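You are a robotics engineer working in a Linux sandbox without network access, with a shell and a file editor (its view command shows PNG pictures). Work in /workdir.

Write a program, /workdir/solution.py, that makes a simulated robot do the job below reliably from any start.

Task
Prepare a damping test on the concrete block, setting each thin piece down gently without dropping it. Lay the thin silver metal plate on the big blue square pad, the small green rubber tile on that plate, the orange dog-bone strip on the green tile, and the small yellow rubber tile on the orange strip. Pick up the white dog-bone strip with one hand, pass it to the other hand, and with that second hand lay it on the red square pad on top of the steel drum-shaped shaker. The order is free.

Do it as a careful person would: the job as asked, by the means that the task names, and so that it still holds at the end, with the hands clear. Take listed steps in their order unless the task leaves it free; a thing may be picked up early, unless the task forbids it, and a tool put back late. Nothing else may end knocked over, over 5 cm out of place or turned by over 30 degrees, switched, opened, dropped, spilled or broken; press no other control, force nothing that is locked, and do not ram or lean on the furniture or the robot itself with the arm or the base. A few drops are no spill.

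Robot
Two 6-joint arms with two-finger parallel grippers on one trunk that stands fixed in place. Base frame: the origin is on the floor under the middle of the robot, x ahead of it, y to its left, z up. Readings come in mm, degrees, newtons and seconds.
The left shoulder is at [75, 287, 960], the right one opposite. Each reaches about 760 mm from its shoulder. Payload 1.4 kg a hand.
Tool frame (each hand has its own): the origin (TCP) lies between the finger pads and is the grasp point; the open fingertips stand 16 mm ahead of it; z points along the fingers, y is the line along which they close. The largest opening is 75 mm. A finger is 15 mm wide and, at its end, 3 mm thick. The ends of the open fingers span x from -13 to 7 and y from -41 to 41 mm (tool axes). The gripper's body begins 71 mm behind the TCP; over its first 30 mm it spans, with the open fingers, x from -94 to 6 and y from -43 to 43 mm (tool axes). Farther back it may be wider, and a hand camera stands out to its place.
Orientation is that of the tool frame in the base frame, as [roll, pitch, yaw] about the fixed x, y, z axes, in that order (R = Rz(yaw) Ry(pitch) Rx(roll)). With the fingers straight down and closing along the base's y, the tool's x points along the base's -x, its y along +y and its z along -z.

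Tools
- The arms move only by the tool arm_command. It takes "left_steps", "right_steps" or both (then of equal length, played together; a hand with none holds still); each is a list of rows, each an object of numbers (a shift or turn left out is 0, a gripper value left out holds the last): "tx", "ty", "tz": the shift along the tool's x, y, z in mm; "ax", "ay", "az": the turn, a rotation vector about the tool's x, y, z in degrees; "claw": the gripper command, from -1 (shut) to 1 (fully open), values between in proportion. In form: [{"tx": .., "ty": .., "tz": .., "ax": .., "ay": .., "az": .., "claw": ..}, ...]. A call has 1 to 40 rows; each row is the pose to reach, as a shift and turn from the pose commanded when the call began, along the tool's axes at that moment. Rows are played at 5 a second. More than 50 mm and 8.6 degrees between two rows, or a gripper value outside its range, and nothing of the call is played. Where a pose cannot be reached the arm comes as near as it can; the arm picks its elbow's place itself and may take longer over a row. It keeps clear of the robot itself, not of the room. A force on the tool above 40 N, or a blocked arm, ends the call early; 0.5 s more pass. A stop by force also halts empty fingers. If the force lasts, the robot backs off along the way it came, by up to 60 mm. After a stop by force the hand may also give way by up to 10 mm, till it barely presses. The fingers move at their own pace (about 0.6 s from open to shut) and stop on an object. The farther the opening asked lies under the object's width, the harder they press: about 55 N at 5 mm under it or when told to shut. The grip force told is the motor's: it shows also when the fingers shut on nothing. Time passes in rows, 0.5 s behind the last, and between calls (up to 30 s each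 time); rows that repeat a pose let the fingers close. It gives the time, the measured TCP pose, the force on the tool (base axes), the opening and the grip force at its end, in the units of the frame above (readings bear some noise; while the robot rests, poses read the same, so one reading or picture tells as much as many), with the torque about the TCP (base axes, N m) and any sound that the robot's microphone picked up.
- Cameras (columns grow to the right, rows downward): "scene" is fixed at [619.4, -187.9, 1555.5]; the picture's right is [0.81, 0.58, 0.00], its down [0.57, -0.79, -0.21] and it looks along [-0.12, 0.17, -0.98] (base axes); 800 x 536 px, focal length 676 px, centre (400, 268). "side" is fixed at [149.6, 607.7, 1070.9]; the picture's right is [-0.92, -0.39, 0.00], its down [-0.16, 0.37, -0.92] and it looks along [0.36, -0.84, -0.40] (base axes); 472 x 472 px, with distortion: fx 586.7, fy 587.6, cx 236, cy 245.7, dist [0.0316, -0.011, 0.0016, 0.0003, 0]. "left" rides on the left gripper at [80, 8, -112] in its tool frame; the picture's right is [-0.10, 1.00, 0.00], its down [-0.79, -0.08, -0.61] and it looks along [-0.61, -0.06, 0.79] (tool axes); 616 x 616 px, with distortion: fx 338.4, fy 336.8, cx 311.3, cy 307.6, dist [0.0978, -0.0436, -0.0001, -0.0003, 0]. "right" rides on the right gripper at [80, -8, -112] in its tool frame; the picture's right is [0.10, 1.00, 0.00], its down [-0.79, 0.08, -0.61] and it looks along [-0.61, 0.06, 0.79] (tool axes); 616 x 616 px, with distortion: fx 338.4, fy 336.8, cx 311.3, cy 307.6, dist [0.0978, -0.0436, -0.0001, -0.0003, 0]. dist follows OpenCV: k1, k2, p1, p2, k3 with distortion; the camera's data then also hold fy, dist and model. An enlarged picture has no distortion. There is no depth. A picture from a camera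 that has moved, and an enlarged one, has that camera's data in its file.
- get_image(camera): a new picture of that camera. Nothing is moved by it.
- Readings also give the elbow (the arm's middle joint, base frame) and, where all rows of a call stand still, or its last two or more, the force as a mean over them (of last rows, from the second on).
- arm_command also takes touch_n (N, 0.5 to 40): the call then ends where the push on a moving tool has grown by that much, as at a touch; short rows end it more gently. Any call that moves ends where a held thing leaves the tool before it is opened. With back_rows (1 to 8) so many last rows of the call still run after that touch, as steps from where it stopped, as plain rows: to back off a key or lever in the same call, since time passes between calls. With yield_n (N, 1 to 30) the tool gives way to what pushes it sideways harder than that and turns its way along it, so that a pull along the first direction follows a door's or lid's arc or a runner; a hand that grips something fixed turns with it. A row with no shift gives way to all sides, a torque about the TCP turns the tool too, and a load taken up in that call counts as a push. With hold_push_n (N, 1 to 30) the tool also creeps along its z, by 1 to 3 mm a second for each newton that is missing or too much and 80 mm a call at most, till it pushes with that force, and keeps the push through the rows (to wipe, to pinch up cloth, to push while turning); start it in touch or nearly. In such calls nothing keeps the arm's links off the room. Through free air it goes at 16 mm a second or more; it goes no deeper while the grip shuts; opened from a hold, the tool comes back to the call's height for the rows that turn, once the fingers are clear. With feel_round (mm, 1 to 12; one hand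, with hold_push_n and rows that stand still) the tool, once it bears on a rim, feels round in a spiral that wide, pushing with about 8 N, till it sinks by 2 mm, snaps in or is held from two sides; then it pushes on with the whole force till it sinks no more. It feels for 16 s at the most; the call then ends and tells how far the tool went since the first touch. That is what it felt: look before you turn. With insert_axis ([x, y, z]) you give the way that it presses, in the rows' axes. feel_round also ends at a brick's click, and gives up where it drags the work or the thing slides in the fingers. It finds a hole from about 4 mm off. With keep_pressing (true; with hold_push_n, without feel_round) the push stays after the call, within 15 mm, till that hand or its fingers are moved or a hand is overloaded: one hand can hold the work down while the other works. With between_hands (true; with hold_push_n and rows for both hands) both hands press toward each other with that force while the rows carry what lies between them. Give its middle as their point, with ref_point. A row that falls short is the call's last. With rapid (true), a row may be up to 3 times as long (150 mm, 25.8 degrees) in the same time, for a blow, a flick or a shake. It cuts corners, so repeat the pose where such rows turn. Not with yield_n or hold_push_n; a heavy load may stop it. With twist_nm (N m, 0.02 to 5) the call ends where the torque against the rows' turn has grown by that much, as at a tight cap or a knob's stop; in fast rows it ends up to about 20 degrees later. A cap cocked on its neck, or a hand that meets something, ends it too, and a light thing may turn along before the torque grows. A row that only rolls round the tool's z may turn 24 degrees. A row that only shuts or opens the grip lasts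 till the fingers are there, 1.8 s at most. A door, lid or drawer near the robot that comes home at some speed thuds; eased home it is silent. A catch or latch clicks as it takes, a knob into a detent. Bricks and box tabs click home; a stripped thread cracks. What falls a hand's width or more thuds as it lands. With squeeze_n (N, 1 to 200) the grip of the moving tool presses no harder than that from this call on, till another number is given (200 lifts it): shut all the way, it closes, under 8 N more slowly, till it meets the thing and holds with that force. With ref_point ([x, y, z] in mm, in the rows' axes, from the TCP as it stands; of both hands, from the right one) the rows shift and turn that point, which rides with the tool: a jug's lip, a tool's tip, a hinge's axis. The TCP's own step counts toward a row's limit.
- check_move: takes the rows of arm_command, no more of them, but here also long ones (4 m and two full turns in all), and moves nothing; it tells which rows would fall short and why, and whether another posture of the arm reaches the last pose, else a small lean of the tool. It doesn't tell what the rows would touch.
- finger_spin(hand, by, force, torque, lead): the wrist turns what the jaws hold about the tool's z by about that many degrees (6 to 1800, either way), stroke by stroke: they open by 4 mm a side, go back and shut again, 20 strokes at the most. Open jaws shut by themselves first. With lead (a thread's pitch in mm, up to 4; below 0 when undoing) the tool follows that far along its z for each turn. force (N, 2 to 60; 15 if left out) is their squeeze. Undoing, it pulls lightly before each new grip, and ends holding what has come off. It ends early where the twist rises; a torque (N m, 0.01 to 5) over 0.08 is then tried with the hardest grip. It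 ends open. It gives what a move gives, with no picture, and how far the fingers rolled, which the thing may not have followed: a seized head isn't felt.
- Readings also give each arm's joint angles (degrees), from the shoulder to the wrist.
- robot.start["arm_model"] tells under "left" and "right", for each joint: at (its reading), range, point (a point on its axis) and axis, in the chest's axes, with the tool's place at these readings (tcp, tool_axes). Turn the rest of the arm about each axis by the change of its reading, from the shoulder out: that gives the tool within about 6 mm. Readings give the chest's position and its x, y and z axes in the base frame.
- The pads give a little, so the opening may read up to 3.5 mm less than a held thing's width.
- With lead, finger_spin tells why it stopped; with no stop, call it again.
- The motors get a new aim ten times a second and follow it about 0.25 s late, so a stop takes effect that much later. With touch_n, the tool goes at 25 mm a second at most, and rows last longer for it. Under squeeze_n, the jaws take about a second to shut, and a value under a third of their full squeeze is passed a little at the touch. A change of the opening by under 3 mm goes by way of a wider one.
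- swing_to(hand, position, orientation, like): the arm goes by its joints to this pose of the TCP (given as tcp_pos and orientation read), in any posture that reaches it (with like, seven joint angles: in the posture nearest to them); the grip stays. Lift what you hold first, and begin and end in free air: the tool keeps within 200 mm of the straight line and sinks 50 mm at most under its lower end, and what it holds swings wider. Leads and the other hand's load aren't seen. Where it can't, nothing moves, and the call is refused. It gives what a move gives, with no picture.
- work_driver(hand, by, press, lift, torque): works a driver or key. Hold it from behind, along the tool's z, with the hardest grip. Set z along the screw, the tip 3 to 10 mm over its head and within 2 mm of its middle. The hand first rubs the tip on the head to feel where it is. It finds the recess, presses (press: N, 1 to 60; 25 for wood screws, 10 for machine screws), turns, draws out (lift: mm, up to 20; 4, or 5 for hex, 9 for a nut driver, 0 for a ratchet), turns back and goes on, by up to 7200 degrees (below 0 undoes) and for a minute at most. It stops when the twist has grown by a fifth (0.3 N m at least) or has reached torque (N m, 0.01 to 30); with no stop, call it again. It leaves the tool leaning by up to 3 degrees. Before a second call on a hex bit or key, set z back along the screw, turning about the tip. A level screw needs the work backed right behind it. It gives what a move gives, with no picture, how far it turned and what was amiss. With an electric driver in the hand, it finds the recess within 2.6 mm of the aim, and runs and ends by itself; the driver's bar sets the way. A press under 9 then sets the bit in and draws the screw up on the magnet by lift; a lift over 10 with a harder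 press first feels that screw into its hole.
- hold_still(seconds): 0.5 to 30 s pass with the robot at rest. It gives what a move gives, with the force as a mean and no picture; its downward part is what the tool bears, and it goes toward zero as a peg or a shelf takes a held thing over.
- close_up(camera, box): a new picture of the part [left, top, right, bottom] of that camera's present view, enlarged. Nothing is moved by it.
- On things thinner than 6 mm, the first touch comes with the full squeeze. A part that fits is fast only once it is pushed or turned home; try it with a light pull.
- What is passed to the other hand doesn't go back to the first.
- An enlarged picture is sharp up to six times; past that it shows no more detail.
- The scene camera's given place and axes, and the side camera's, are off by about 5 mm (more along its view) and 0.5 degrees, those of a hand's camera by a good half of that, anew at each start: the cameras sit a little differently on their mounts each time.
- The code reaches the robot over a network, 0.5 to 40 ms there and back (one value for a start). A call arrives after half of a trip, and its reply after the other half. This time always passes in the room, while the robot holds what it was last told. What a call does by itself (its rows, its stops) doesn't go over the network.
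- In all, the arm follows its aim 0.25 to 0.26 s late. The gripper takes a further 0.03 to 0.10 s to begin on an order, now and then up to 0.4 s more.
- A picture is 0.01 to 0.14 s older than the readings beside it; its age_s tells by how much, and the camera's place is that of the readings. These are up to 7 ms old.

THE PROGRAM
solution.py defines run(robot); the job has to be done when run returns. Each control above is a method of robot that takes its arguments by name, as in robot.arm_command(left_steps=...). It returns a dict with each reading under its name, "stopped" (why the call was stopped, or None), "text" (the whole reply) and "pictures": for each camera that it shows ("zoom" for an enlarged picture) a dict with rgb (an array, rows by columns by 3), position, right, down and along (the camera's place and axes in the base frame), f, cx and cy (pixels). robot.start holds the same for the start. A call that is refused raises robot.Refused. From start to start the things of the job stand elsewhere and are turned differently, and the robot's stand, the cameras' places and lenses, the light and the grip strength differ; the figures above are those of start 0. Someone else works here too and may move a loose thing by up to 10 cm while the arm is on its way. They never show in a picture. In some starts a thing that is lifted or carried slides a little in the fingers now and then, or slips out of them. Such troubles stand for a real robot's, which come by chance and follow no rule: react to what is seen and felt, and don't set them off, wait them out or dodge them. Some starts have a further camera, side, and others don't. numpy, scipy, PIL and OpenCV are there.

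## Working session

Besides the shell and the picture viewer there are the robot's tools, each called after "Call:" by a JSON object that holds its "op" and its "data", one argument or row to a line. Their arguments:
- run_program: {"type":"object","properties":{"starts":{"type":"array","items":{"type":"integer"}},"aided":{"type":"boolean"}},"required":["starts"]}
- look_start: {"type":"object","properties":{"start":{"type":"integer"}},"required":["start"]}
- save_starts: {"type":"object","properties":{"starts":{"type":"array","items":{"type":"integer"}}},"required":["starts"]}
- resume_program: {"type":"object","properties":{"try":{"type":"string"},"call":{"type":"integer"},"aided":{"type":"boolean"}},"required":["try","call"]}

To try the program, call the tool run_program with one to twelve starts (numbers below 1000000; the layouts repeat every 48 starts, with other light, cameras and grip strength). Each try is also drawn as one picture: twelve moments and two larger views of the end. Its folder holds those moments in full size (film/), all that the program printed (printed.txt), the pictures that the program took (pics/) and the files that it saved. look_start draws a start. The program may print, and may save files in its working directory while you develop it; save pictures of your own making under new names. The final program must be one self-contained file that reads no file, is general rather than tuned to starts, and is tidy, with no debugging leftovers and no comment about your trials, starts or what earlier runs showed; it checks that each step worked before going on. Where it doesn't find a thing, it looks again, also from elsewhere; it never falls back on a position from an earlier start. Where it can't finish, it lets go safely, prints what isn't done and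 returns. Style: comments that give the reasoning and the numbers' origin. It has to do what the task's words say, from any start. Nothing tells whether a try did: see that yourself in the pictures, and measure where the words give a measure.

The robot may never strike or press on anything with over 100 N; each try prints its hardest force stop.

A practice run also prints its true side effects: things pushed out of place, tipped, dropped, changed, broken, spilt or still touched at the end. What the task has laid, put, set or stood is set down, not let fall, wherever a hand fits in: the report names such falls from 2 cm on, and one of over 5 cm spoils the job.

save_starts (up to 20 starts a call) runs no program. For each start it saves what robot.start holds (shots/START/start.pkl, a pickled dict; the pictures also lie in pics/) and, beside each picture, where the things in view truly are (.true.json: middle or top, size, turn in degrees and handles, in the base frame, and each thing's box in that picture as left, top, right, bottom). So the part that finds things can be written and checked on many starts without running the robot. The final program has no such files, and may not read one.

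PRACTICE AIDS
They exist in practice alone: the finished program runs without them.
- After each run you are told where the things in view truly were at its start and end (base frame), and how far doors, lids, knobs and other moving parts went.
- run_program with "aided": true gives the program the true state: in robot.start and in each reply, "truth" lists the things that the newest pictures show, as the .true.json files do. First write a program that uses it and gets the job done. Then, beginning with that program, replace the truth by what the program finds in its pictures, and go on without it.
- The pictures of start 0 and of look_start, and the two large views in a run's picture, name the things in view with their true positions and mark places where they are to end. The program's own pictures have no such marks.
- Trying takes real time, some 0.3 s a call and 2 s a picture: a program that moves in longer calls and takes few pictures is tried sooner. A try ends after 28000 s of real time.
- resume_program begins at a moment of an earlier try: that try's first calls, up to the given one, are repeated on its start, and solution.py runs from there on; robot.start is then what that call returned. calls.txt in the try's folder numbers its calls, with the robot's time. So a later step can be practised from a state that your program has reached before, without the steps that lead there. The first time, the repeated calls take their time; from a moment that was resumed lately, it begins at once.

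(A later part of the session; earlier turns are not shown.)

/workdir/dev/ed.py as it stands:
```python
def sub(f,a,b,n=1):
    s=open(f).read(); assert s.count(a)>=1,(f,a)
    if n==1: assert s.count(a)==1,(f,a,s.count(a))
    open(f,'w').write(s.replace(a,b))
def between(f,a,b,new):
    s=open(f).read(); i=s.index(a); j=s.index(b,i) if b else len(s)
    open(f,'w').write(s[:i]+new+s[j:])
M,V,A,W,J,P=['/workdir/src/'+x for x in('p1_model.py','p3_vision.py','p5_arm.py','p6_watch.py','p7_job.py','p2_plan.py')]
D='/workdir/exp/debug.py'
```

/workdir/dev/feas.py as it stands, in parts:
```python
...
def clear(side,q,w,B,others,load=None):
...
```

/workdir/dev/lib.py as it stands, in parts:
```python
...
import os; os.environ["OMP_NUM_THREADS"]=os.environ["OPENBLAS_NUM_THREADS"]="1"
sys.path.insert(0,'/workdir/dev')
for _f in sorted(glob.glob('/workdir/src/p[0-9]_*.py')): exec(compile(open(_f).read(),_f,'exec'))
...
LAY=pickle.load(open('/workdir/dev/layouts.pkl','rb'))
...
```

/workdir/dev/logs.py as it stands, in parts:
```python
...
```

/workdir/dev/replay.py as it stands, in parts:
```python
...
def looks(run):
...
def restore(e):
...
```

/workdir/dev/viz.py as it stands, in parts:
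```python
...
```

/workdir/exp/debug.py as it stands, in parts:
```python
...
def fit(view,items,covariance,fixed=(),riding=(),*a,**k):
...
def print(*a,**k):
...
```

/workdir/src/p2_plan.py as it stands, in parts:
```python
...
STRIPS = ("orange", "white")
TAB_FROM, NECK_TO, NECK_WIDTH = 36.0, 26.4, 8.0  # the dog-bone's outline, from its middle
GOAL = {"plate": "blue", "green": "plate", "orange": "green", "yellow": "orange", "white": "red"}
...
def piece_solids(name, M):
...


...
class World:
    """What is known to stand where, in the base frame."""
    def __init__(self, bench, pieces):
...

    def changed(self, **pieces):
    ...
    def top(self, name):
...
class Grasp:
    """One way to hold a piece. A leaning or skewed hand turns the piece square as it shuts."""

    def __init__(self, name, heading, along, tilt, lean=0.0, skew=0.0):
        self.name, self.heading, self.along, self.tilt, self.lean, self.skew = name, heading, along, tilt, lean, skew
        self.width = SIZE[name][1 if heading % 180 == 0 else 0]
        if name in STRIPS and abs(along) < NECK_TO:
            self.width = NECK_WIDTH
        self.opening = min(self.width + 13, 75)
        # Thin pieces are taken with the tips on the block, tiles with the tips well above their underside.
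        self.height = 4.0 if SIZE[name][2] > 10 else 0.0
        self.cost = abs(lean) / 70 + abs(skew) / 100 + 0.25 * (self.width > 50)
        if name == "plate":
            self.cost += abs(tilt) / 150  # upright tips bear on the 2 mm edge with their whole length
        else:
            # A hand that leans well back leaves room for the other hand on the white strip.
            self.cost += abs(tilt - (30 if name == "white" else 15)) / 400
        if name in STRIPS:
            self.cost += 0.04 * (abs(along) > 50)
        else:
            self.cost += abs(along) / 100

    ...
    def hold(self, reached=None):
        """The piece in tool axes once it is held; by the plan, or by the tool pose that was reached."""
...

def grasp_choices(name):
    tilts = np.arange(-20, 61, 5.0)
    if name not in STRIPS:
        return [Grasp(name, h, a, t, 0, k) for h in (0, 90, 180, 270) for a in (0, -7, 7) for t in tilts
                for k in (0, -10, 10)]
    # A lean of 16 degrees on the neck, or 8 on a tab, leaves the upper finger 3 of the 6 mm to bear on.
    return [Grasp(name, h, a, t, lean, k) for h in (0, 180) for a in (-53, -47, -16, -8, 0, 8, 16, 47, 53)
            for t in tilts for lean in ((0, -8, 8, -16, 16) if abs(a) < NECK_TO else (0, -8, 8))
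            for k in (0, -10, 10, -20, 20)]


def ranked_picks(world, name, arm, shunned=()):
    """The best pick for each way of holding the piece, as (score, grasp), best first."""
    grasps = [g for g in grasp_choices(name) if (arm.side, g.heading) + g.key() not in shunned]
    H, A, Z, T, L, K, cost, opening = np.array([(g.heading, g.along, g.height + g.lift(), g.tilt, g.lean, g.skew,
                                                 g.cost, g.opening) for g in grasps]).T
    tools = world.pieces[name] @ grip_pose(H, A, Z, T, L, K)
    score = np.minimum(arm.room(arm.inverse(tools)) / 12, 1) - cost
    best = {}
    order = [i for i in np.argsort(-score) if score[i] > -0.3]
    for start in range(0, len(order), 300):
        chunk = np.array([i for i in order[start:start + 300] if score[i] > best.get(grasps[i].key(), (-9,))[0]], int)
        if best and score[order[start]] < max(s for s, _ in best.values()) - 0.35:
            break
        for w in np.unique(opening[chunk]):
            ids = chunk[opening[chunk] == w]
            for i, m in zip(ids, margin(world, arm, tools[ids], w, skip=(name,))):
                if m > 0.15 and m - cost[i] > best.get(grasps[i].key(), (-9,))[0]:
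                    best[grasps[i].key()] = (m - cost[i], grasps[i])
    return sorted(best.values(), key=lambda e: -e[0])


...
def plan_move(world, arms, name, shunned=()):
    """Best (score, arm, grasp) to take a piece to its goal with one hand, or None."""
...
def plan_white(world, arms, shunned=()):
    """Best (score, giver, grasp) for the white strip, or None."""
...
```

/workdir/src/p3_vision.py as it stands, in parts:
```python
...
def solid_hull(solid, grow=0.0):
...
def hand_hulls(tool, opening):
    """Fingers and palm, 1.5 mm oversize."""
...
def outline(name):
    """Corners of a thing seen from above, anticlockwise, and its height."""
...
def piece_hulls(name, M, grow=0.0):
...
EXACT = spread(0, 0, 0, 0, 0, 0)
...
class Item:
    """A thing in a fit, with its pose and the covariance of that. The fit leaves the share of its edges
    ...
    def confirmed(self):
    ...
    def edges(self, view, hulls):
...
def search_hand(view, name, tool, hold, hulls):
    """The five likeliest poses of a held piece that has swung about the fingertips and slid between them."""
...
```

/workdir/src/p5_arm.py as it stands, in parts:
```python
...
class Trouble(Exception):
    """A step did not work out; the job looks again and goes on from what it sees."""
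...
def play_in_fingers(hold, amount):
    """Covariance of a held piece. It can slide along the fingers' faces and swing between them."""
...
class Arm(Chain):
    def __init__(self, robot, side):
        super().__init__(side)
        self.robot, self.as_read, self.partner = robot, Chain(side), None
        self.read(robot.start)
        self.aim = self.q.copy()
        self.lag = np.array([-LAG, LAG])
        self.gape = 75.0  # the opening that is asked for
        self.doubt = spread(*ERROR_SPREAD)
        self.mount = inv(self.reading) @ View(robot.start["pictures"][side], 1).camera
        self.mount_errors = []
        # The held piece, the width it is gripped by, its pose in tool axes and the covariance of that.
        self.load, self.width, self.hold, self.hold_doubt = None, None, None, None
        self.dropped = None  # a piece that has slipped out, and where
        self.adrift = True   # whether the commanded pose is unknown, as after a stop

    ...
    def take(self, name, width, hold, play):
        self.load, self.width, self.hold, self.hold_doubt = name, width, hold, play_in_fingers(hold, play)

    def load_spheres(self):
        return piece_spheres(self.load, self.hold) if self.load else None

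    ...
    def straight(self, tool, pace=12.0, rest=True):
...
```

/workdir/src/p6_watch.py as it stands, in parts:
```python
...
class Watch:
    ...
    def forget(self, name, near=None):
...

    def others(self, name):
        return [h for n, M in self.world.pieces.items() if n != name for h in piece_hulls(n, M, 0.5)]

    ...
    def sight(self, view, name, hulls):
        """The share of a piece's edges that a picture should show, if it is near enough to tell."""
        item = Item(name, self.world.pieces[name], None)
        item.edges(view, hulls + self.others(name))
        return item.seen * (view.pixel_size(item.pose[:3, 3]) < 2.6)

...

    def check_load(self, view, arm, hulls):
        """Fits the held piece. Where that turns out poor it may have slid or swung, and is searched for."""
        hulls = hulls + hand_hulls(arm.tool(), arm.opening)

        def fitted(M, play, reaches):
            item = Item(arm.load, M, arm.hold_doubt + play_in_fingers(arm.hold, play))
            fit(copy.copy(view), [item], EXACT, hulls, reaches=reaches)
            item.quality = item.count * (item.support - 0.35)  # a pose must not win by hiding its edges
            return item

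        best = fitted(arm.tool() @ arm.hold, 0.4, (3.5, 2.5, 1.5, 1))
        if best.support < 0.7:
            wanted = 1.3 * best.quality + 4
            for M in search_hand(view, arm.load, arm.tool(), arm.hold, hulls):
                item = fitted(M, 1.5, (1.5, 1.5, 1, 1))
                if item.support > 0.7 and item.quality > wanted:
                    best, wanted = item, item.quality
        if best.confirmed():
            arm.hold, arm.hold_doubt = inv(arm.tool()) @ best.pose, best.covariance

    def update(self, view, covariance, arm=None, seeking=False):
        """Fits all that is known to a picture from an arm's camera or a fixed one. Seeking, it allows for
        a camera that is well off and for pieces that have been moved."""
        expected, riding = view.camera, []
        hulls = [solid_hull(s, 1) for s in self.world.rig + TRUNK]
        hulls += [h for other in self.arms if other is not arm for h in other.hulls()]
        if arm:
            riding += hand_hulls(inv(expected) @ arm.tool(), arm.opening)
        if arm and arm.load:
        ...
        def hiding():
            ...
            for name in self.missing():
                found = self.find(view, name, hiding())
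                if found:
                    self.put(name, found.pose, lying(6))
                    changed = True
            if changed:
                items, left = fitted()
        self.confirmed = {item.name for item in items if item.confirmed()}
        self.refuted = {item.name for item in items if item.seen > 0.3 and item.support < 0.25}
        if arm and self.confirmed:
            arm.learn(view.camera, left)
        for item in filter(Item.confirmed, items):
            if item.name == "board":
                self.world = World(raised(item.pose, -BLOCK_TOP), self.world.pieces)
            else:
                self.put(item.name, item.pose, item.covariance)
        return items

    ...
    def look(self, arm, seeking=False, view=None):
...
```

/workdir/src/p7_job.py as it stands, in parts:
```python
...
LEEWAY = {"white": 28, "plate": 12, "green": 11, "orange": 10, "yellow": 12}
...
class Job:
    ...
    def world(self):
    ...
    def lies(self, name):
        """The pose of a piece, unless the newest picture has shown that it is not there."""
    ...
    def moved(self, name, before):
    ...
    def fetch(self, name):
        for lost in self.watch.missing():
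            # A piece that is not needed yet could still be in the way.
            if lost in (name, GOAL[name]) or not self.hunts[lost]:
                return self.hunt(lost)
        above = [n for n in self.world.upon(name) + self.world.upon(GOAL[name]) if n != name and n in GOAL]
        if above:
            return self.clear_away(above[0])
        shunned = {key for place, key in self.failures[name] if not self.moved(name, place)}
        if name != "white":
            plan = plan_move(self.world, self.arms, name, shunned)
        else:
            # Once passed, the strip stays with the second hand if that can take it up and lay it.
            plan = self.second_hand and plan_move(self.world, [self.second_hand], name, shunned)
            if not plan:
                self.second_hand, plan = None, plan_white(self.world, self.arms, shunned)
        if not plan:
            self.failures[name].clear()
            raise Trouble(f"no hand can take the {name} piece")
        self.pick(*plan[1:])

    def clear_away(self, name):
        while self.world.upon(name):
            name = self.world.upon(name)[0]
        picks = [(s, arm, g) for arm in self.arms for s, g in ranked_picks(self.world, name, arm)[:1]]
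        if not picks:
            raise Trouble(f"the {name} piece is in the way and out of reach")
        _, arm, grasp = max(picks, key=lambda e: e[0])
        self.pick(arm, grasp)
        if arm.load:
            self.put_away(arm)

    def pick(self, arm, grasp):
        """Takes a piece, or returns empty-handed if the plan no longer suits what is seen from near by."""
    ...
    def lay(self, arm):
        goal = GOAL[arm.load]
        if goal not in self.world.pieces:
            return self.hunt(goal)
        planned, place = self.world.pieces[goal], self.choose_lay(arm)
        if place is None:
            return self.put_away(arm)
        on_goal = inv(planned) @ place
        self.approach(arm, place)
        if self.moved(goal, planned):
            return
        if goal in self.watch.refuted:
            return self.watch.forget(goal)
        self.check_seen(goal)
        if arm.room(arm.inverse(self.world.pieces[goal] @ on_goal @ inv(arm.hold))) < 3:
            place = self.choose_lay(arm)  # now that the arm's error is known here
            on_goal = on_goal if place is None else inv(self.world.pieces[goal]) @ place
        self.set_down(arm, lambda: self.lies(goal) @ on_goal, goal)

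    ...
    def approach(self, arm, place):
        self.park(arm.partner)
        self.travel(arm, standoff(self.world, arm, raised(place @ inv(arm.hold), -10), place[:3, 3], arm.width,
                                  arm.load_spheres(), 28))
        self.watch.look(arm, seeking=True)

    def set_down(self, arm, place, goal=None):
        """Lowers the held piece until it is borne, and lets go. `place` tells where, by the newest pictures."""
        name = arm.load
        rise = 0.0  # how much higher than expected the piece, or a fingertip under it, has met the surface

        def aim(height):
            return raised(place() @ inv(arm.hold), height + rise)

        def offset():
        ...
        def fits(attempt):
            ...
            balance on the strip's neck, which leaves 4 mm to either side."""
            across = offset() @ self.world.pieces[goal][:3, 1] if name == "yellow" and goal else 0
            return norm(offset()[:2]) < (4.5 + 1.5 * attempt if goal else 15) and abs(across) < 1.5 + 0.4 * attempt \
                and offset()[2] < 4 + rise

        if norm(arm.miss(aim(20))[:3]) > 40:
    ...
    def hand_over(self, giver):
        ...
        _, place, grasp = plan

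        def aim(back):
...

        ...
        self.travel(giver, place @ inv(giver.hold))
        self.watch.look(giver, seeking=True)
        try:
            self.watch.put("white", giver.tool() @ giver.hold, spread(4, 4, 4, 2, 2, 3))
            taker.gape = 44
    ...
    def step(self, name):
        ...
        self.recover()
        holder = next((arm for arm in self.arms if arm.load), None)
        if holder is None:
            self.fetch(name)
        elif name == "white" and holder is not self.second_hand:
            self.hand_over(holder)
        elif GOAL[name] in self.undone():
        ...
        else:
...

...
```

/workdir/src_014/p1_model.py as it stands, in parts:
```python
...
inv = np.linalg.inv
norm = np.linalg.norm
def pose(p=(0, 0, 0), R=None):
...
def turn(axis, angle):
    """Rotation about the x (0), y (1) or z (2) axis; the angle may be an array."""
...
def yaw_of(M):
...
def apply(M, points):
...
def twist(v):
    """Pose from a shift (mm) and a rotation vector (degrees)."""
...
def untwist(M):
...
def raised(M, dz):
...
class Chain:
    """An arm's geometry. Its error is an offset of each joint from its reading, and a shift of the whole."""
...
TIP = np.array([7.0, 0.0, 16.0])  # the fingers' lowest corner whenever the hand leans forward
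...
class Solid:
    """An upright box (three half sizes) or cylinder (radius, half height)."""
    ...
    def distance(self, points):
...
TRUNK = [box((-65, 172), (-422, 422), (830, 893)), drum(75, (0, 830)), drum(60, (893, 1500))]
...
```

```bash
cd /workdir && cat dev/replay.py dev/t_load.py dev/feas3.py; sed -n 1,215p src/p1_model.py
```

```text
from lib import *
import json
class Rob: pass
def looks(run):
    d=sorted(glob.glob(f'/workdir/runs/*{run}'))[-1]; out={}
    pics={}
    for f in sorted(glob.glob(d+'/pics/*.json')):
        if 'true' in f: continue
        p=json.load(open(f)); pics[(os.path.basename(f)[4:-5],tuple(np.round(p['position'],1)))]=(f,p)
    for b in pickle.load(open(d+'/looks.pkl','rb')):
        e=pickle.loads(b); e['dir']=d
        if e['pic'] is None or e['call']<3: f=d+f'/pics/000_{e["side"]}.json'; p=json.load(open(f))
        else: f,p=pics[(e['side'],tuple(np.round(e['pic']['position'],1)))]
        e['file']=f.replace('.json','.png'); e['p']=p; out[e['n']]=e
    return out
def restore(e):
    arms={}
    for s,v in e['arms'].items():
        a=Arm.__new__(Arm); a.__dict__.update(copy.deepcopy(v)); a.as_read=Chain(s); arms[s]=a
    w=Watch.__new__(Watch); w.__dict__.update(copy.deepcopy(e['watch'])); w.arms=list(arms.values()); w.world=World(*e['world'])
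    p=dict(e['p']); p['rgb']=cv2.imread(e['file'])[...,::-1]
    v=View(p,w.gains[e['side']]); v.camera=e['camera']
    return w,arms[e['side']],v
from replay import *
rng=np.random.default_rng(int(sys.argv[1]))
import collections
res=collections.defaultdict(list); t=[]
for r in sys.argv[2:]:
    last=None
    for n,e in looks(r).items():
        if not e['arms'][e['side']]['load']: continue
        w,arm,v=restore(e); hulls=[solid_hull(s,1) for s in w.world.rig+TRUNK]+[h for o in w.arms if o is not arm for h in o.hulls()]
        if last and last[:2]==(arm.side,arm.load): arm.hold,arm.hold_doubt=last[2:]
        h0=arm.hold; t0=time.time(); w.check_load(v,arm,hulls); t.append(time.time()-t0); h1,d1=arm.hold,arm.hold_doubt; last=(arm.side,arm.load,h1,d1)
        it=Item(arm.load,arm.tool()@h1,EXACT); fit(copy.copy(v),[it],EXACT,hulls+hand_hulls(arm.tool(),arm.opening),reaches=(1.5,))
        d=untwist(inv(h0)@h1)
        if it.support<.7 or norm(d[:3])>4: print(r,n,arm.load,'sup %.2f seen %.2f'%(it.support,it.seen),d.round(1))
        for k in range(2*(e['seeking'] and int(sys.argv[1])>0)):
            s=rng.normal(size=3)*(4,3,8); arm.hold=pose(TIP)@twist((s[0],0,s[1],0,s[2],0))@inv(pose(TIP))@h1; arm.hold_doubt=d1
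            w.check_load(v,arm,hulls); w.check_load(v,arm,hulls); x=untwist(inv(h1)@arm.hold); res[arm.load].append((norm(x[:3]),norm(x[3:])))
            if norm(x[:3])>6 or norm(x[3:])>5: print('   bad',r,n,arm.load,s.round(0),x.round(1))
print('time',np.mean(t),np.max(t))
for k,x in res.items(): print(k,len(x),np.percentile(x,[50,90,100],axis=0).T.round(1).tolist())
from lib import *
import pickle,time,sys
A=[Chain('left'),Chain('right')]
def ds(p): return 'NONE'+' '*26 if not p else f'{p[0]:4.1f} {p[1].side[0]} t{p[2].tilt:3.0f} a{p[2].along:3.0f} l{p[2].lean:3.0f} k{p[2].skew:3.0f} w{p[2].width:2.0f}'
for s in (range(48) if len(sys.argv)<2 else map(int,sys.argv[1:])):
    t0=time.time(); w=World(*LAY[s]); p=plan_white(w,A); line=f'{s:2d} W '+ds(p)
    if p:
        tk=A[p[1] is A[0]]
        h=plan_handover(w,p[1],tk,p[2].hold(),p[2].width,second_grasps(w,tk)); line+=f' @{h[1][:3,3].astype(int)} t{h[2].tilt:2.0f} a{h[2].along}'
    w=w.changed(white=None); t1=time.time()
    for n in('plate','green','orange','yellow'):
        p=plan_move(w,A,n); line+=' | '+ds(p)
        M=ranked_lays(w,n,p[1],p[2].hold(),p[2].width,w.top(GOAL[n]))[0][1] if p else w.top(GOAL[n])
        w=w.changed(**{n:M})
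    print(line,'%.0f %.0f'%(t1-t0,time.time()-t1),flush=True)
import copy
import itertools

import cv2
import numpy as np
from scipy import fft
from scipy.linalg import block_diag
from scipy.spatial import ConvexHull
from scipy.spatial.transform import Rotation

# ----------------------------------------------------------------------------
# Poses (4 x 4 matrices, mm; angles in degrees unless named otherwise)
# ----------------------------------------------------------------------------
inv = np.linalg.inv
norm = np.linalg.norm


def pose(p=(0, 0, 0), R=None):
    p = np.asarray(p, float)
    lead = p.shape[:-1] if R is None else np.broadcast_shapes(p.shape[:-1], np.shape(R)[:-2])
    M = np.zeros(lead + (4, 4))
    M[..., :3, :3] = np.eye(3) if R is None else R
    M[..., :3, 3] = p
    M[..., 3, 3] = 1
    return M


def turn(axis, angle):
    """Rotation about the x (0), y (1) or z (2) axis; the angle may be an array."""
    a = np.radians(angle)
    i, j = (axis + 1) % 3, (axis + 2) % 3
    M = np.zeros(np.shape(a) + (4, 4))
    M[..., axis, axis] = M[..., 3, 3] = 1
    M[..., i, i] = M[..., j, j] = np.cos(a)
    M[..., j, i] = np.sin(a)
    M[..., i, j] = -np.sin(a)
    return M


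def flat(x, y, z, yaw):
    return pose((x, y, z)) @ turn(2, yaw)


def yaw_of(M):
    return np.degrees(np.arctan2(M[..., 1, 0], M[..., 0, 0]))


def wrap(a, period=360):
    return (a + period / 2) % period - period / 2


def ramp(x, low, high):
    return np.clip((x - low) / (high - low), 0, 1)


def apply(M, points):
    return np.asarray(points, float) @ np.swapaxes(M[..., :3, :3], -1, -2) + \
        (M[..., None, :3, 3] if M.ndim > 2 else M[:3, 3])


def twist(v):
    """Pose from a shift (mm) and a rotation vector (degrees)."""
    v = np.asarray(v, float)
    return pose(v[..., :3], Rotation.from_rotvec(v[..., 3:], degrees=True).as_matrix())


def untwist(M):
    return np.concatenate([M[..., :3, 3], Rotation.from_matrix(M[..., :3, :3]).as_rotvec(degrees=True)], -1)


def raised(M, dz):
    return pose((0, 0, dz)) @ M


# ----------------------------------------------------------------------------
# The arms. Lengths are those of robot.start["arm_model"], turned to the zero
# posture. Joints here: azimuth, shoulder, elbow, wrist pitch, wrist yaw, roll.
# ----------------------------------------------------------------------------
YAW_AXIS = {"left": (60, 300, 960), "right": (60, -300, 960)}
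UPPER, FORE, WRIST, HAND = 264.0, (245.0, 60.0), 74.0, (166.3, 44.0)
Q_MIN = np.array([-140, -88, 2, -88, -88, -118.0])
Q_MAX = np.array([140, 118, 175, 88, 88, 118.0])
STRAIGHT = np.degrees(np.arctan2(FORE[1], FORE[0]))  # the elbow's angle at full reach
FLANGE_TO_TCP = pose((HAND[0], 0, -HAND[1])) @ turn(1, 90)


class Chain:
    """An arm's geometry. Its error is an offset of each joint from its reading, and a shift of the whole."""

    def __init__(self, side, error=None):
        self.side, self.error = side, np.zeros(9) if error is None else error

    def frames(self, q):
        """Shoulder, elbow, wrist pitch, wrist yaw and tool frames for joints q (..., 6)."""
        q = q + self.error[:6]
        shoulder = pose(YAW_AXIS[self.side] + self.error[6:]) @ turn(2, q[..., 0]) @ pose((20, 0, 0)) @ turn(1, q[..., 1])
        elbow = shoulder @ pose((0, 0, UPPER)) @ turn(1, q[..., 2] - 90)
        pitch = elbow @ pose((FORE[0], 0, FORE[1])) @ turn(1, q[..., 3])
        yaw = pitch @ pose((WRIST, 0, 0)) @ turn(2, q[..., 4])
        return shoulder, elbow, pitch, yaw, yaw @ turn(0, q[..., 5]) @ FLANGE_TO_TCP

    def forward(self, q):
        return self.frames(q)[-1]

    def inverse(self, tool):
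        """Elbow-up joints for tool poses (..., 4, 4). Out of reach gives a straight elbow."""
        F = tool @ inv(FLANGE_TO_TCP)
        p = F[..., :3, 3] - YAW_AXIS[self.side] - self.error[6:]
        azimuth = np.degrees(np.arctan2(p[..., 1], p[..., 0]))
        R = turn(2, -azimuth) @ F
        pitch = np.arctan2(-R[..., 2, 0], R[..., 0, 0])
        pitch = np.where(pitch < -np.pi / 2, pitch + 2 * np.pi, pitch)
        yaw = np.degrees(np.arcsin(np.clip(R[..., 1, 0], -1, 1)))
        roll = turn(2, -yaw) @ turn(1, -np.degrees(pitch)) @ R
        roll = np.degrees(np.arctan2(roll[..., 2, 1], roll[..., 1, 1]))
        r = np.hypot(p[..., 0], p[..., 1]) - 20 - WRIST * np.cos(pitch)
        z = p[..., 2] + WRIST * np.sin(pitch)
        fore = np.hypot(*FORE)
        bend = np.arccos(np.clip((r * r + z * z - UPPER ** 2 - fore ** 2) / (2 * UPPER * fore), -1, 1))
        shoulder = np.degrees(np.arctan2(r, z) - np.arctan2(fore * np.sin(bend), UPPER + fore * np.cos(bend)))
        elbow = np.degrees(bend) + STRAIGHT
        q = np.stack([azimuth, shoulder, elbow, np.degrees(pitch) - shoulder - elbow + 90, yaw, roll], -1)
        return q - self.error[:6]

    def room(self, q):
        """Degrees left to the nearest joint limit. Near full reach the arm is restless and hard to
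        steer, so each millimetre short of that counts like a degree."""
        bend = np.maximum(q[..., 2] + min(self.error[2], 0) - STRAIGHT, 0)
        short = (UPPER + np.hypot(*FORE)) * (1 - np.cos(np.radians(bend / 2)))
        return np.minimum(np.minimum(q - Q_MIN, Q_MAX - q).min(-1), short - 0.5)

    def spheres(self, q, opening, load=None):
        """Centres (..., n, 3) and radii: the fingers first, and the load (spheres in tool axes) last."""
        F = self.frames(q)
        parts = [(F[4], finger_spheres(opening)), (F[4], PALM), (F[2], LINKS[2]), (F[1], LINKS[1]), (F[0], LINKS[0])]
        if load is not None:
            parts.append((F[4], load))
        return np.concatenate([apply(M, s[:, :3]) for M, s in parts], -2), np.concatenate([s[:, 3] for _, s in parts])


def beads(a, b, radius, n):
    return np.c_[np.linspace(a, b, n), np.full(n, radius)]


# The robot as spheres (x, y, z, radius), measured in side views of the arm.
# A finger is a wedge: its outline in the tool's x and z, 3 mm thick at the tip
# and 24 mm at the root.
FINGER_OUTLINE = np.array([(7, 16), (-4, 16), (-15, 4), (-30, -13), (-52, -31), (-94, -52), (-94, -71), (7, -71)], float)
TIP = np.array([7.0, 0.0, 16.0])  # the fingers' lowest corner whenever the hand leans forward
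FINGER_POINTS = np.array([(6, 15), (-3, 15), (5, 7), (-10, 7), (4, -2), (-18, -2), (3, -13), (-12, -13), (-27, -14),
                          (1, -27), (-20, -25), (-38, -26), (-1, -42), (-27, -42), (-50, -37), (-63, -44), (-75, -50),
                          (-86, -58), (-3, -60), (-30, -60), (-60, -60)], float)
PALM = np.vstack([beads((x, -36, -82), (x, 36, -82), 11, 6) for x in (-84, -64, -44, -24, -4)] +
                 [beads((-44, 0, -110), (-44, 0, -170), 30, 4), beads((-15, 0, -121), (65, 0, -121), 9, 7),
                  [(86, 0, -120, 21), (-80, 0, -110, 18)]])
LINKS = (beads((0, 0, 0), (0, 0, UPPER), 42, 6),
         np.vstack([beads((30, 0, 45), (FORE[0], 0, FORE[1]), 38, 7)]),
         np.vstack([[(0, 0, 0, 44), (30, 0, 35, 36)], beads((WRIST, 0, 40), (WRIST, 0, 60), 35, 2)]))


def finger_spheres(opening):
    half = (3 + (16 - FINGER_POINTS[:, 1]) * 21 / 73) / 2
    return np.vstack([np.c_[FINGER_POINTS[:, 0], s * (opening / 2 + half), FINGER_POINTS[:, 1], half] for s in (-1, 1)])


N_FINGER = 2 * len(FINGER_POINTS)
N_HAND = N_FINGER + len(PALM) + len(LINKS[2])


class Solid:
    """An upright box (three half sizes) or cylinder (radius, half height)."""

    def __init__(self, place, half):
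        self.place, self.half = place, np.array(half, float)
        self.top = place[2, 3] + half[-1]

    def moved(self, M):
        return Solid(M @ self.place, self.half)

    def distance(self, points):
        p = np.abs((points - self.place[:3, 3]) @ self.place[:3, :3])
        if len(self.half) == 2:
            p = np.stack([np.hypot(p[..., 0], p[..., 1]), p[..., 2]], -1)
        d = p - self.half
        return np.sqrt((np.maximum(d, 0) ** 2).sum(-1)) + np.minimum(d.max(-1), 0)


def box(x, y, z, yaw=0.0):
    ranges = np.array([x, y, z], float)
    return Solid(turn(2, yaw) @ pose(ranges.mean(1)), (ranges[:, 1] - ranges[:, 0]) / 2)


def drum(radius, z):
    return Solid(pose((0, 0, np.mean(z))), (radius, (z[1] - z[0]) / 2))


TRUNK = [box((-65, 172), (-422, 422), (830, 893)), drum(75, (0, 830)), drum(60, (893, 1500))]

# ----------------------------------------------------------------------------
# The fixed rig in the bench frame: origin on the floor under the shaker's
# axis, x along its side plates away from the controls, y to the left. Sizes
# were measured in top views of the rig. Where the rig stands is found anew.
# ----------------------------------------------------------------------------
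BLOCK_TOP, BOARD_TOP, TABLE_TOP = 550.0, 572.0, 886.0
BLOCK = box((-253, 283), (-546, 292), (0, BLOCK_TOP), -1.9)
BOARD = box((-135, 135), (-172.5, 172.5), (BLOCK_TOP, BOARD_TOP))
SHAKER = [box((-108, 108), (118, 131), (BOARD_TOP, 875)), box((-108, 108), (-131, -118), (BOARD_TOP, 875)),
          box((-108, 108), (-131, 131), (BOARD_TOP, 586)), drum(107, (600, 864)), drum(36, (864, TABLE_TOP)),
          box((-13, 13), (-143, 143), (741, 767))]
BLOWER = box((170, 285), (10, 170), (BLOCK_TOP, 650), -1.9)
NEIGHBOURS = [BLOWER,
              box((-235, -5), (-535, -275), (BLOCK_TOP, 730), -1.9),   # sweep controller
              box((125, 185), (-440, -255), (BLOCK_TOP, 730), -1.9),   # sensor posts
              box((15, 290), (185, 1200), (945, 1010), -1.9),          # wing of the model aircraft
              box((-290, 300), (730, 1400), (0, 660), -1.9)]           # the second block and what stands on it
```

```bash
cd /workdir && cp -r src src_016 && cat > /tmp/e.py <<'EOF'
import sys; sys.path.insert(0,'/workdir/dev')
from ed import *
between(W,'    def check_load(','    def update(','''    def check_load(self, view, arm, hulls):
        """Fits the held piece. Where that turns out poor it may have slid or swung, and is searched for. But an
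        edge in the background can pass for one of its own, so a find must hold good in a picture from elsewhere."""
        tool = arm.tool()
        hulls = hulls + hand_hulls(tool, arm.opening) + self.others(arm.load, -1)

        def fitted(M, doubt, play, reaches):
            item = Item(arm.load, M, doubt + play_in_fingers(arm.hold, play))
            fit(copy.copy(view), [item], EXACT, hulls, reaches=reaches)
            item.quality = item.count * (item.support - 0.35)  # a pose must not win by hiding its edges
            return item

        best = fitted(tool @ arm.hold, arm.hold_doubt, 0.4, (3.5, 2.5, 1.5, 1))
        wanted = max(1.3 * best.quality, 0) + 4
        if arm.rival and norm(tool[:3, 3] - arm.rival[2]) > 15:
            item, arm.rival = fitted(tool @ arm.rival[0], arm.rival[1], 0.2, (1, 1)), None
            if item.support > 0.65 and item.quality > wanted:
                best, wanted = item, 1.3 * item.quality + 4
        if best.support < 0.7 and not arm.rival:
            for M in search_hand(view, arm.load, tool, arm.hold, hulls):
                item = fitted(M, arm.hold_doubt, 1.5, (1.5, 1.5, 1, 1))
                if item.support > 0.7 and item.quality > wanted:
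                    arm.rival, wanted = (inv(tool) @ item.pose, item.covariance, tool[:3, 3]), item.quality
        if best.confirmed():
            arm.hold, arm.hold_doubt = inv(tool) @ best.pose, best.covariance

''')
sub(W,'''    def others(self, name):
        return [h for n, M in self.world.pieces.items() if n != name for h in piece_hulls(n, M, 0.5)]''','''    def others(self, name, grow=0.5):
        return [h for n, M in self.world.pieces.items() if n != name for h in piece_hulls(n, M, grow)]''')
sub(W,'''        self.refuted = {item.name for item in items if item.seen > 0.3 and item.support < 0.25}
''','''        self.refuted = {item.name for item in items[:-1] if item.seen > 0.3 and item.support < 0.25
                        and self.sight(view, item.name, hiding()) > 0.3}
''')
sub(W,'''        item.edges(view, hulls + self.others(name))
''','''        item.edges(view, hulls + self.others(name, 0.8))
''')
sub(A,'''        self.dropped = None  # a piece''','''        self.rival = None    # another pose of it that one picture has suggested, its covariance, and from where
        self.dropped = None  # a piece''')
sub(A,'''play_in_fingers(hold, play)

    def load''','''play_in_fingers(hold, play)
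        self.rival = None

    def load''')
EOF
python3 /tmp/e.py; cat dev/lib.py; sed -i "s/a.as_read=Chain(s); arms/a.as_read=Chain(s); a.__dict__.setdefault('rival',None); arms/" dev/replay.py
cat > dev/t_load.py <<'EOF'
from replay import *
seed=int(sys.argv[1]); rng=np.random.default_rng(seed)
import collections
res=collections.defaultdict(list); t=[]
for r in sys.argv[2:]:
    seqs=[]; last=None
    for n,e in looks(r).items():
        ld=e['arms'][e['side']]['load']
        if not ld: continue
        if last!=(e['side'],ld): seqs.append([])
        last=(e['side'],ld); seqs[-1].append(e)
    for seq in seqs:
        if r=='016_start43' and len(seq)>6: seq=seq[:5]
        def run(slide=None,at=0):
            st=None; H=[]
            for k,e in enumerate(seq):
                w,arm,v=restore(e); hulls=[solid_hull(s,1) for s in w.world.rig+TRUNK]+[h for o in w.arms if o is not arm for h in o.hulls()]
                if st: arm.hold,arm.hold_doubt,arm.rival=st
                if slide is not None and k==at: arm.hold=slide@arm.hold
                h0=arm.hold; r0=arm.rival; t0=time.time(); w.check_load(v,arm,hulls); t.append(time.time()-t0); st=arm.hold,arm.hold_doubt,arm.rival; H.append(arm.hold)
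                d=untwist(inv(h0)@arm.hold)
                if slide is None and not seed:
                    if arm.rival and arm.rival is not r0: print(r,e['n'],k,arm.load,'rival',untwist(inv(arm.hold)@arm.rival[0]).round(1))
                    if norm(d[:3])>3.5 or norm(d[3:])>3.5: print(r,e['n'],k,arm.load,'   CHANGED',d.round(1))
            return H,arm.load
        H,name=run()
        if seed and len(seq)>=3:
            s=rng.normal(size=3)*(4,3,8); H2,_=run(pose(TIP)@twist((s[0],0,s[1],0,s[2],0))@inv(pose(TIP)),0)
            x=untwist(inv(H[2])@H2[2]); res[name].append((norm(x[:3]),norm(x[3:])))
            if norm(x[:3])>6 or norm(x[3:])>5: print('   bad',r,seq[0]['n'],name,s.round(0),x.round(1))
print('time',np.mean(t),np.max(t))
for k,x in res.items(): print(k,len(x),np.percentile(x,[50,90,100],axis=0).T.round(1).tolist())
EOF
cd dev; (python3 t_load.py 0 $(cd ../runs; ls -d 016*) > /tmp/a.txt 2>&1 &  python3 t_load.py 0 $(cd ../runs; ls -d 015* 014_start{18,20,21,27}) > /tmp/b.txt 2>&1; wait); cat /tmp/a.txt /tmp/b.txt
```

```text
import glob,sys
import os; os.environ["OMP_NUM_THREADS"]=os.environ["OPENBLAS_NUM_THREADS"]="1"
sys.path.insert(0,'/workdir/dev')
for _f in sorted(glob.glob('/workdir/src/p[0-9]_*.py')): exec(compile(open(_f).read(),_f,'exec'))
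np.set_printoptions(precision=2,suppress=True,linewidth=200)
exec(open('/workdir/dev/viz.py').read())
from logs import *
import pickle,time
LAY=pickle.load(open('/workdir/dev/layouts.pkl','rb'))
cv2.setNumThreads(1)
016_start38 45 1 yellow rival [ 0.3 -2.9  2.5 -8.4  0.1 -0.7]
016_start38 47 3 yellow rival [  0.1  -2.1   5.5 -16.6  -0.3  -0.2]
016_start43 104 0 orange rival [ 2.4 -1.3  2.3 -0.5 -2.8 -1.5]
016_start43 105 1 orange    CHANGED [ 2.8 -1.3  2.1 -0.6 -2.6 -1.5]
016_start44 22 3 plate rival [-0.2 -0.1 -0.6 -0.3  1.2  0.1]
016_start44 35 0 orange    CHANGED [-3.8 -0.4  1.9 -0.  -0.2  0.5]
016_start46 23 3 plate rival [ 0.1  0.6 -0.2 -2.4 -0.2 -0.1]
time 0.18288938056177168 1.6673130989074707
014_start18 11 0 white rival [1.2 0.1 4.5 0.1 3.4 0.1]
014_start18 12 1 white    CHANGED [1.9 0.2 4.7 0.3 3.1 0. ]
014_start21 11 0 white rival [ 1.6 -0.1  3.1 -0.6  3.   0.2]
014_start27 11 0 white rival [-0.9  0.   4.3 -0.1 -3.8  0.1]
014_start27 12 1 white    CHANGED [-1.1  0.   4.3  0.  -3.7  0.1]
015_start35 11 0 white rival [ 1.9 -0.2  4.8 -0.2  3.9  0.2]
015_start35 12 1 white    CHANGED [ 2.3 -0.1  5.  -0.1  3.6  0.1]
time 0.43125169529634366 2.094754695892334
```

```bash
cd /workdir/dev; (python3 t_load.py 1 $(cd ../runs; ls -d 016*) > /tmp/a.txt 2>&1 &  python3 t_load.py 2 $(cd ../runs; ls -d 015*) > /tmp/b.txt 2>&1; wait); cat /tmp/a.txt /tmp/b.txt
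```

```text
   bad 016_start36 44 yellow [-11.  -6.  -1.] [-1.9  0.2 -2.5  0.1 14.1  0.7]
   bad 016_start40 11 white [-0. -4. -3.] [ 4.3 -1.6  6.  -0.9  2.7  1.5]
   bad 016_start43 11 white [-1.  2. 10.] [ -2.8  -0.2 -10.   -0.3 -11.2   0.4]
   bad 016_start43 88 plate [  2.  -3. -12.] [  0.3  -0.1   3.   -0.  -10.9  -0.1]
   bad 016_start46 11 white [ 2.  1. -9.] [ 0.3 -0.4 10.1 -0.2 -9.4 -0.5]
   bad 016_start47 43 yellow [-7.  2. -5.] [ 7.2  0.  -0.8 -0.1 -1.2 -0.1]
time 0.21821173341357755 1.9946284294128418
plate 12 [[0.4, 2.8, 3.6], [0.2, 1.0, 10.9]]
green 12 [[0.1, 0.4, 0.8], [0.1, 0.4, 0.6]]
orange 12 [[0.1, 0.9, 0.9], [0.1, 0.2, 0.2]]
yellow 12 [[0.7, 4.0, 7.3], [0.3, 1.1, 14.1]]
white 11 [[1.4, 10.1, 10.4], [0.2, 9.4, 11.2]]
   bad 015_start34 19 plate [ 7. -3.  8.] [-2.1  0.1 -1.6  0.1  9.3  0.4]
   bad 015_start37 11 white [ 7. -1.  9.] [  4.9  -0.4 -16.5  -0.1 -10.7   0.3]
time 0.5452995146710449 2.103571891784668
white 11 [[0.5, 2.6, 17.3], [0.1, 0.2, 10.7]]
plate 12 [[0.4, 2.6, 3.1], [0.2, 1.4, 9.3]]
green 11 [[0.1, 0.2, 0.2], [0.1, 0.1, 0.2]]
orange 11 [[0.5, 1.7, 3.6], [0.3, 1.4, 2.1]]
yellow 10 [[0.5, 1.3, 2.2], [0.3, 0.9, 2.1]]
```

```bash
cd /workdir/dev; cat > t_moved.py <<'EOF'
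from replay import *
ev=[('012_start10',35,'orange'),('013_start5',3,'white'),('014_start23',24,'green'),('014_start24',24,'green'),('015_start31',16,'plate'),('015_start36',26,'green'),('015_start37',24,'green'),('016_start34',5,'white'),('016_start36',3,'white'),('016_start45',3,'white'),('016_start46',16,'plate')]
for r,n,name in ev:
    try: E=looks(r)
    except Exception as x: print(r,x); continue
    b,P=E[n+1]['world']; w=World(b,P); M=P[name]
    c,h=outline(name); pts=apply(M,np.vstack([np.c_[np.linspace(a,b_,12),np.full(12,1.)] for a,b_ in zip(c,np.roll(c,-1,0))]))
    d={k:min(s.distance(pts).min() for s in piece_solids(k,P[k])) for k in P if k!=name and k!='red'}
    d['board']=w.board.distance(pts).min(); d['rig']=min(s.distance(pts).min() for s in w.rig); d['edge']=-Solid(w.block.place,w.block.half+(0,0,99)).distance(pts).max()
    print(r,name,{k:round(float(v)) for k,v in sorted(d.items(),key=lambda e:e[1])[:3]})
print('initial layouts')
import collections
mins=collections.defaultdict(list)
for s in range(48):
    w=World(*LAY[s]); P=w.pieces
    for name in ('white','orange','plate','green'):
        c,h=outline(name); pts=apply(P[name],np.vstack([np.c_[np.linspace(a,b_,12),np.full(12,1.)] for a,b_ in zip(c,np.roll(c,-1,0))]))
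        mins[name].append((w.board.distance(pts).min(),min(s.distance(pts).min() for k in P if k!=name for s in piece_solids(k,P[k]))))
for k,v in mins.items(): print(k,np.min(v,0))
EOF
python3 t_moved.py
```

```text
012_start10 orange {'edge': 2, 'yellow': 34, 'board': 43}
013_start5 white {'green': 14, 'edge': 27, 'orange': 29}
014_start23 green {'orange': 13, 'board': 22, 'yellow': 25}
014_start24 green {'edge': 3, 'orange': 42, 'yellow': 65}
015_start31 plate {'board': 20, 'edge': 44, 'rig': 52}
015_start36 green {'edge': 10, 'orange': 39, 'yellow': 59}
015_start37 green {'edge': 8, 'blue': 34, 'plate': 56}
016_start34 white {'board': 18, 'yellow': 27, 'orange': 31}
016_start36 white {'edge': 9, 'green': 10, 'orange': 22}
016_start45 white {'edge': 13, 'orange': 26, 'board': 81}
016_start46 plate {'edge': 29, 'board': 51, 'rig': 78}
initial layouts
white [ 5.33 11.79]
orange [ 0.46 11.76]
plate [0.63 9.22]
green [ 3.42 12.25]
```

```bash
cd /workdir/dev; cat > feas4.py <<'EOF'
from lib import *
A=[Chain('left'),Chain('right')]
rng=np.random.default_rng(int(sys.argv[1])); bad=[]; tot=0
def rim(name,M):
    c,h=outline(name); return apply(M,np.vstack([np.c_[np.linspace(a,b_,12),np.full(12,1.)] for a,b_ in zip(c,np.roll(c,-1,0))]))
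t00=time.time()
for s in range(int(sys.argv[2]),48,2):
    w=World(*LAY[s])
    for n in('white','plate','green','orange'):
        for _ in range(200):
            a=rng.uniform(0,360); M=pose(rng.uniform(45,100)*turn(2,a)[:3,0])@w.pieces[n]; pts=rim(n,M)
            d=min(x.distance(pts).min() for x in [w.board]+w.rig+[x for k in w.pieces if k!=n for x in piece_solids(k,w.pieces[k])])
            if d>9 and Solid(w.block.place,w.block.half+(0,0,99)).distance(pts).max()<0: break
        else: M=w.pieces[n]
        w2=w.changed(**{n:M}); tot+=1
        p=plan_white(w2,A) if n=='white' else plan_move(w2,A,n)
        if not p or p[0]<-0.3:
            print(s,n,M[:2,3].round(),round(yaw_of(M)),'bench',apply(inv(w.bench),M[:3,3])[:2].round(),'score',p and round(p[0],2),'picks',[len(ranked_picks(w2,n,a)) for a in A],flush=True)
            if not p: bad.append((s,n,w2.bench,w2.pieces))
        if n=='white': w=w.changed(white=None)
        else: w=w.changed(**{n:pose(w.top(GOAL[n])[:3,3])@turn(2,yaw_of(w.pieces[n]))})
print(len(bad),tot,time.time()-t00); pickle.dump(bad,open(f'/tmp/bad{sys.argv[1]}_{sys.argv[2]}.pkl','wb'))
EOF
(timeout 560 python3 feas4.py 1 0 > /tmp/a.txt 2>&1 & timeout 560 python3 feas4.py 1 1 > /tmp/b.txt 2>&1; wait); cat /tmp/a.txt /tmp/b.txt
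```

```text
38 white [ 556. -291.] -48 bench [-65. 264.] score None picks [0, 149]
1 96 143.12078833580017
0 96 151.50970888137817
```

```bash
cd /workdir && cat > /tmp/e.py <<'EOF'
import sys; sys.path.insert(0,'/workdir/dev')
from ed import *
sub(P,'''    def __init__(self, name, heading, along, tilt, lean=0.0, skew=0.0):''','''    def __init__(self, name, heading, along, tilt, lean=0.0, skew=0.0, slack=13):''')
sub(P,'self.opening = min(self.width + 13, 75)','self.opening = min(self.width + slack, 75)')
sub(P,'self.cost = abs(lean) / 70 + abs(skew) / 100 + 0.25 * (self.width > 50)','self.cost = abs(lean) * (self.width + 6) / 980 + abs(skew) / 100 + (13 - slack) / 25 + 0.25 * (self.width > 50)')
between(P,'def grasp_choices(','def ranked_picks(','''def grasp_choices(name):
    tilts = np.arange(-20, 61, 5.0)
    square = [(0, 13), (0, 8)]  # skew, and slack in the opening; less slack fits into narrow gaps
    if name not in STRIPS:
        return [Grasp(name, h, a, t, 0, *k) for h in (0, 90, 180, 270) for a in (0, -7, 7) for t in tilts
                for k in square + [(-10, 13), (10, 13)]]
    # A lean of 16 degrees on the neck, or 6 on a tab, leaves the upper finger 3 of the 6 mm to bear on.
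    return [Grasp(name, h, a, t, lean, *k) for h in (0, 180) for a in (-53, -47, -16, -8, 0, 8, 16, 47, 53)
            for t in tilts for lean in ((0, -8, 8, -16, 16) if abs(a) < NECK_TO else (0, -6, 6))
            for k in square + [(skew, 13) for skew in (-10, 10, -20, 20)]]


''')
EOF
python3 /tmp/e.py; cd dev; cat > /tmp/t.py <<'EOF'
from replay import *
A=[Chain('left'),Chain('right')]
def ds(p): return 'NONE' if not p else f'{p[0]:4.1f} {p[1].side[0]} t{p[2].tilt:3.0f} a{p[2].along:3.0f} l{p[2].lean:3.0f} k{p[2].skew:3.0f} w{p[2].width:2.0f} o{p[2].opening}'
E=looks('016_start34')
for n in (6,10,42):
    if n not in E: n=max(E)
    w=World(*E[n]['world']); M=w.pieces['white']
    c,h=outline('white'); print(n,w.board.distance(apply(M,np.c_[c,np.ones(len(c))])).round(1))
    for a in A: print([ds((s,a,g)) for s,g in ranked_picks(w,'white',a)[:3]])
    print(ds(plan_white(w,A)))
EOF
PYTHONPATH=. python3 /tmp/t.py
```

```text
Traceback (most recent call last):
  File "/tmp/t.py", line 1, in <module>
    from replay import *
  File "/workdir/dev/replay.py", line 1, in <module>
    from lib import *
  File "/workdir/dev/lib.py", line 4, in <module>
    for _f in sorted(glob.glob('/workdir/src/p[0-9]_*.py')): exec(compile(open(_f).read(),_f,'exec'))
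                                                             ~~~~^^^^^^^^^^^^^^^^^^^^^^^^^^^^^^^^^^^^
  File "/workdir/src/p1_model.py", line 4, in <module>
    import cv2
ModuleNotFoundError: No module named 'cv2'
```

```bash
cd /workdir/dev; cp /tmp/t.py tmp_t.py; python3 tmp_t.py
```

```text
6 [29.9 53.8 51.4 42.5 37.4 44.4 42.1 18.2 20.5 29.4 34.6 27.5]
[' 1.0 l t 25 a 16 l  0 k  0 w 8 o21.0', ' 1.0 l t 35 a 47 l  0 k  0 w24 o37', ' 1.0 l t 25 a  8 l  0 k  0 w 8 o21.0']
[' 0.8 r t 45 a -8 l  0 k  0 w 8 o16.0', ' 0.7 r t 45 a 16 l  8 k  0 w 8 o21.0', ' 0.7 r t 40 a-16 l  0 k  0 w 8 o21.0']
 0.4 r t 60 a-47 l  0 k-20 w24 o37
10 [ 0.4 24.4 24.2 16.1 15.5 23.4 23.2 -0.8 -0.6  7.5  8.1  0.2]
['-0.3 l t 20 a 16 l-16 k  0 w 8 o16.0', '-0.3 l t 15 a  8 l-16 k  0 w 8 o16.0', '-0.3 l t 15 a  0 l-16 k  0 w 8 o16.0']
[]
-1.1 l t 15 a  0 l-16 k  0 w 8 o16.0
41 [ 1.  25.  24.9 16.8 16.5 24.4 24.3  0.3  0.4  8.5  8.8  0.9]
['-0.1 l t 15 a  8 l-16 k  0 w 8 o16.0', '-0.1 l t 20 a 16 l-16 k  0 w 8 o16.0', '-0.1 l t 10 a -8 l-16 k  0 w 8 o16.0']
[]
-0.8 l t 15 a -8 l-16 k  0 w 8 o16.0
```

```bash
cd /workdir && cat > /tmp/e.py <<'EOF'
import sys; sys.path.insert(0,'/workdir/dev')
from ed import *
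sub(J,'''        if not plan:
            self.failures[name].clear()
            raise Trouble(f"no hand can take the {name} piece")
        self.pick(*plan[1:])

    def clear_away(self, name):
        while''','''        if plan:
            self.pick(*plan[1:])
        elif shunned:
            self.failures[name].clear()
        else:
            self.clear_away(name)

    def clear_away(self, name):
        """Takes a piece, or the topmost one on it, to a free part of the block."""
        while''')
sub(J,'''            raise Trouble(f"the {name} piece is in the way and out of reach")''','''            self.watch.forget(name)  # so that it is looked at again
            raise Trouble(f"no hand can take the {name} piece")''')
sub(J,'''        if self.moved(goal, planned):
            return
        if goal in''','''        if self.moved(goal, planned) or arm.rival:
            return
        if goal in''')
sub(J,'''        self.watch.look(giver, seeking=True)
        try:''','''        self.watch.look(giver, seeking=True)
        self.check_hold(giver)
        try:''')
sub(J,'''        if self.moved(goal, planned) or arm.rival:
            return
''','''        if self.moved(goal, planned):
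            return
''')
sub(J,'''                                  arm.load_spheres(), 28))
        self.watch.look(arm, seeking=True)
''','''                                  arm.load_spheres(), 28))
        self.watch.look(arm, seeking=True)
        self.check_hold(arm)

    def check_hold(self, arm):
        """Where a picture has suggested that the held piece has slid, takes another from higher up."""
        if arm.rival:
            arm.straight(raised(arm.tool(), 25))
            self.watch.look(arm, seeking=True)
''')
sub(J,'''        holder = next((arm for arm in self.arms if arm.load), None)
        if holder is None:
            self.fetch(name)
        elif name''','''        holder = next((arm for arm in self.arms if arm.load), None)
        if holder is None:
            return self.fetch(name)
        self.check_hold(holder)
        if name''')
sub(J,'''            across = offset() @ self.world.pieces[goal][:3, 1] if name == "yellow" and goal else 0
            return norm(offset()[:2]) < (4.5 + 1.5 * attempt if goal else 15) and abs(across) < 1.5 + 0.4 * attempt \\
                and offset()[2] < 4 + rise
''','''            if offset()[2] > 4 + rise or not goal:
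                return offset()[2] < 4 + rise and norm(offset()[:2]) < 15
            off = apply(inv(self.lies(goal)) @ arm.tool(), arm.hold[:3, 3])[:2]
            return norm(off) < LEEWAY[name] - 6.5 + 1.2 * attempt + 3 * (name == "white") \\
                and (name != "yellow" or abs(off[1]) < 1.5 + 0.4 * attempt)
''')
EOF
python3 /tmp/e.py; grep "TROUBLE" -B5 -A3 runs/016_start41/trace.txt runs/016_start38/trace.txt -h | cut -c1-200 | head -24
```

```text
[126 228.5] look42S l bl0.7/0.1 ye0.9/0.9 gr0.9/0.5 or0.9/0.7 bo0.8/0.2 tip[451.4 -25.6 630.7] d[ 0.7  0.3 -0.1 -0.   0.  -0.1] 0.7s
[127 231.7]   move l len46 miss[-0.5  0.2  0.1][ 0.1 -0.2  0.1] F[-2.1  2.   2.2] w56.6
[128 231.7] look43  l ye0.9/0.8 gr1.0/0.6 or0.9/0.7 bo0.6/0.1 tip[483.2 -24.3 598.7] d[-0.4  0.9  1.  -0.1 -0.  -0.1] 0.3s
[129 234.6]   move l len23 miss[0.8 0.6 0.6][-0.1 -0.3  0. ] F[-1.   2.1 -0.2] w56.6
[130 234.6] look44  l bl0.6/0.2 ye0.0/0.4 pl0.5/0.2 gr0.8/0.3 or0.9/0.9 tip[483.4 -24.5 575.8] d[ 0.6  0.5  0.1  0.  -0.1 -0.1] 0.3s
[130 234.6] TROUBLE the yellow piece is gone from its place
[130 234.6] PRINT Setback: the yellow piece is gone from its place.
[131 236.0]   grip l 68.6 -> 68.8 0.2N moved[ 0.6  0.4 -0.3]
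[132 238.7]   move l len40 miss[ 1.3  0.2 -0.4][-0.   0.1  0.1] F[ 1.5 -0.4 -1.2] w68.8
--
[  2   1.6] look2S r re0.2/0.2 bl1.0/1.0 gr0.9/1.0 ye0.8/1.0 or1.0/0.4 wh0.8/1.0 pl0.8/1.0 bo0.9/0.4 tip[ 257.7 -416.3 1009.9] d[ -1.2 -14.   -4.7   1.8  -1.6  -2.3] 0.9s
[  2   1.6] == pick  white left {'heading': 180.0, 'along': -47.0, 'tilt': 60.0, 'lean': -8.0, 'skew': 0.0}
[  2   1.6]   path least41 0.0s kind1 ends99,41
[  3  19.4]   move l len671 miss[-0.1 -0.1  1.2][ 0.2 -0.   0.2] F[-6.3  7.6  6.4] w37.0
[  4  19.4] look3S l bl1.0/0.2 gr0.7/1.0 ye0.6/0.9 or0.3/0.9 wh0.4/0.7 bo0.2/0.2 tip[ 500.8 -207.3  584.2] d[ 4.8  5.5 10.2  0.   1.5  0.9] bl->[ 366.5 -284.6  550. ][-2.8  2.1  0.   0.  -0.  -0.4] gr
[  4  19.4] TROUBLE the white piece is not to be seen in its place
[  4  19.4] PRINT Setback: the white piece is not to be seen in its place.
[  4  19.4] == pick  white left {'heading': 180.0, 'along': -47.0, 'tilt': 55.0, 'lean': -8.0, 'skew': 0.0}
[  4  19.4]   path least28 0.0s kind1 ends28,40
--
[128 229.0]   path least7 0.0s kind0 ends7,33
[129 232.2]   move r len101 miss[-0.4  0.1 -0.3][0.1 0.2 0. ] F[0.2 0.6 1.5] w43.8
[130 232.2] look45S r bl1.0/0.5 pl0.4/0.2 gr0.8/0.8 or1.0/1.0 bo0.8/0.2 *ye0.8/0.9 tip[ 384.  -254.6  627.2] d[ 0.   0.2 -0.6  0.  -0.  -0. ] dhold[ 0.3 -3.1  2.3 -7.5  0.3 -0.7] fits(6, 4) off[17.1 2
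[131 235.6]   move r len39 miss[ 1.3  0.1 -0.7][-0.2 -0.3  0.2] F[-0.8 -0.5 -2. ] w43.8
```

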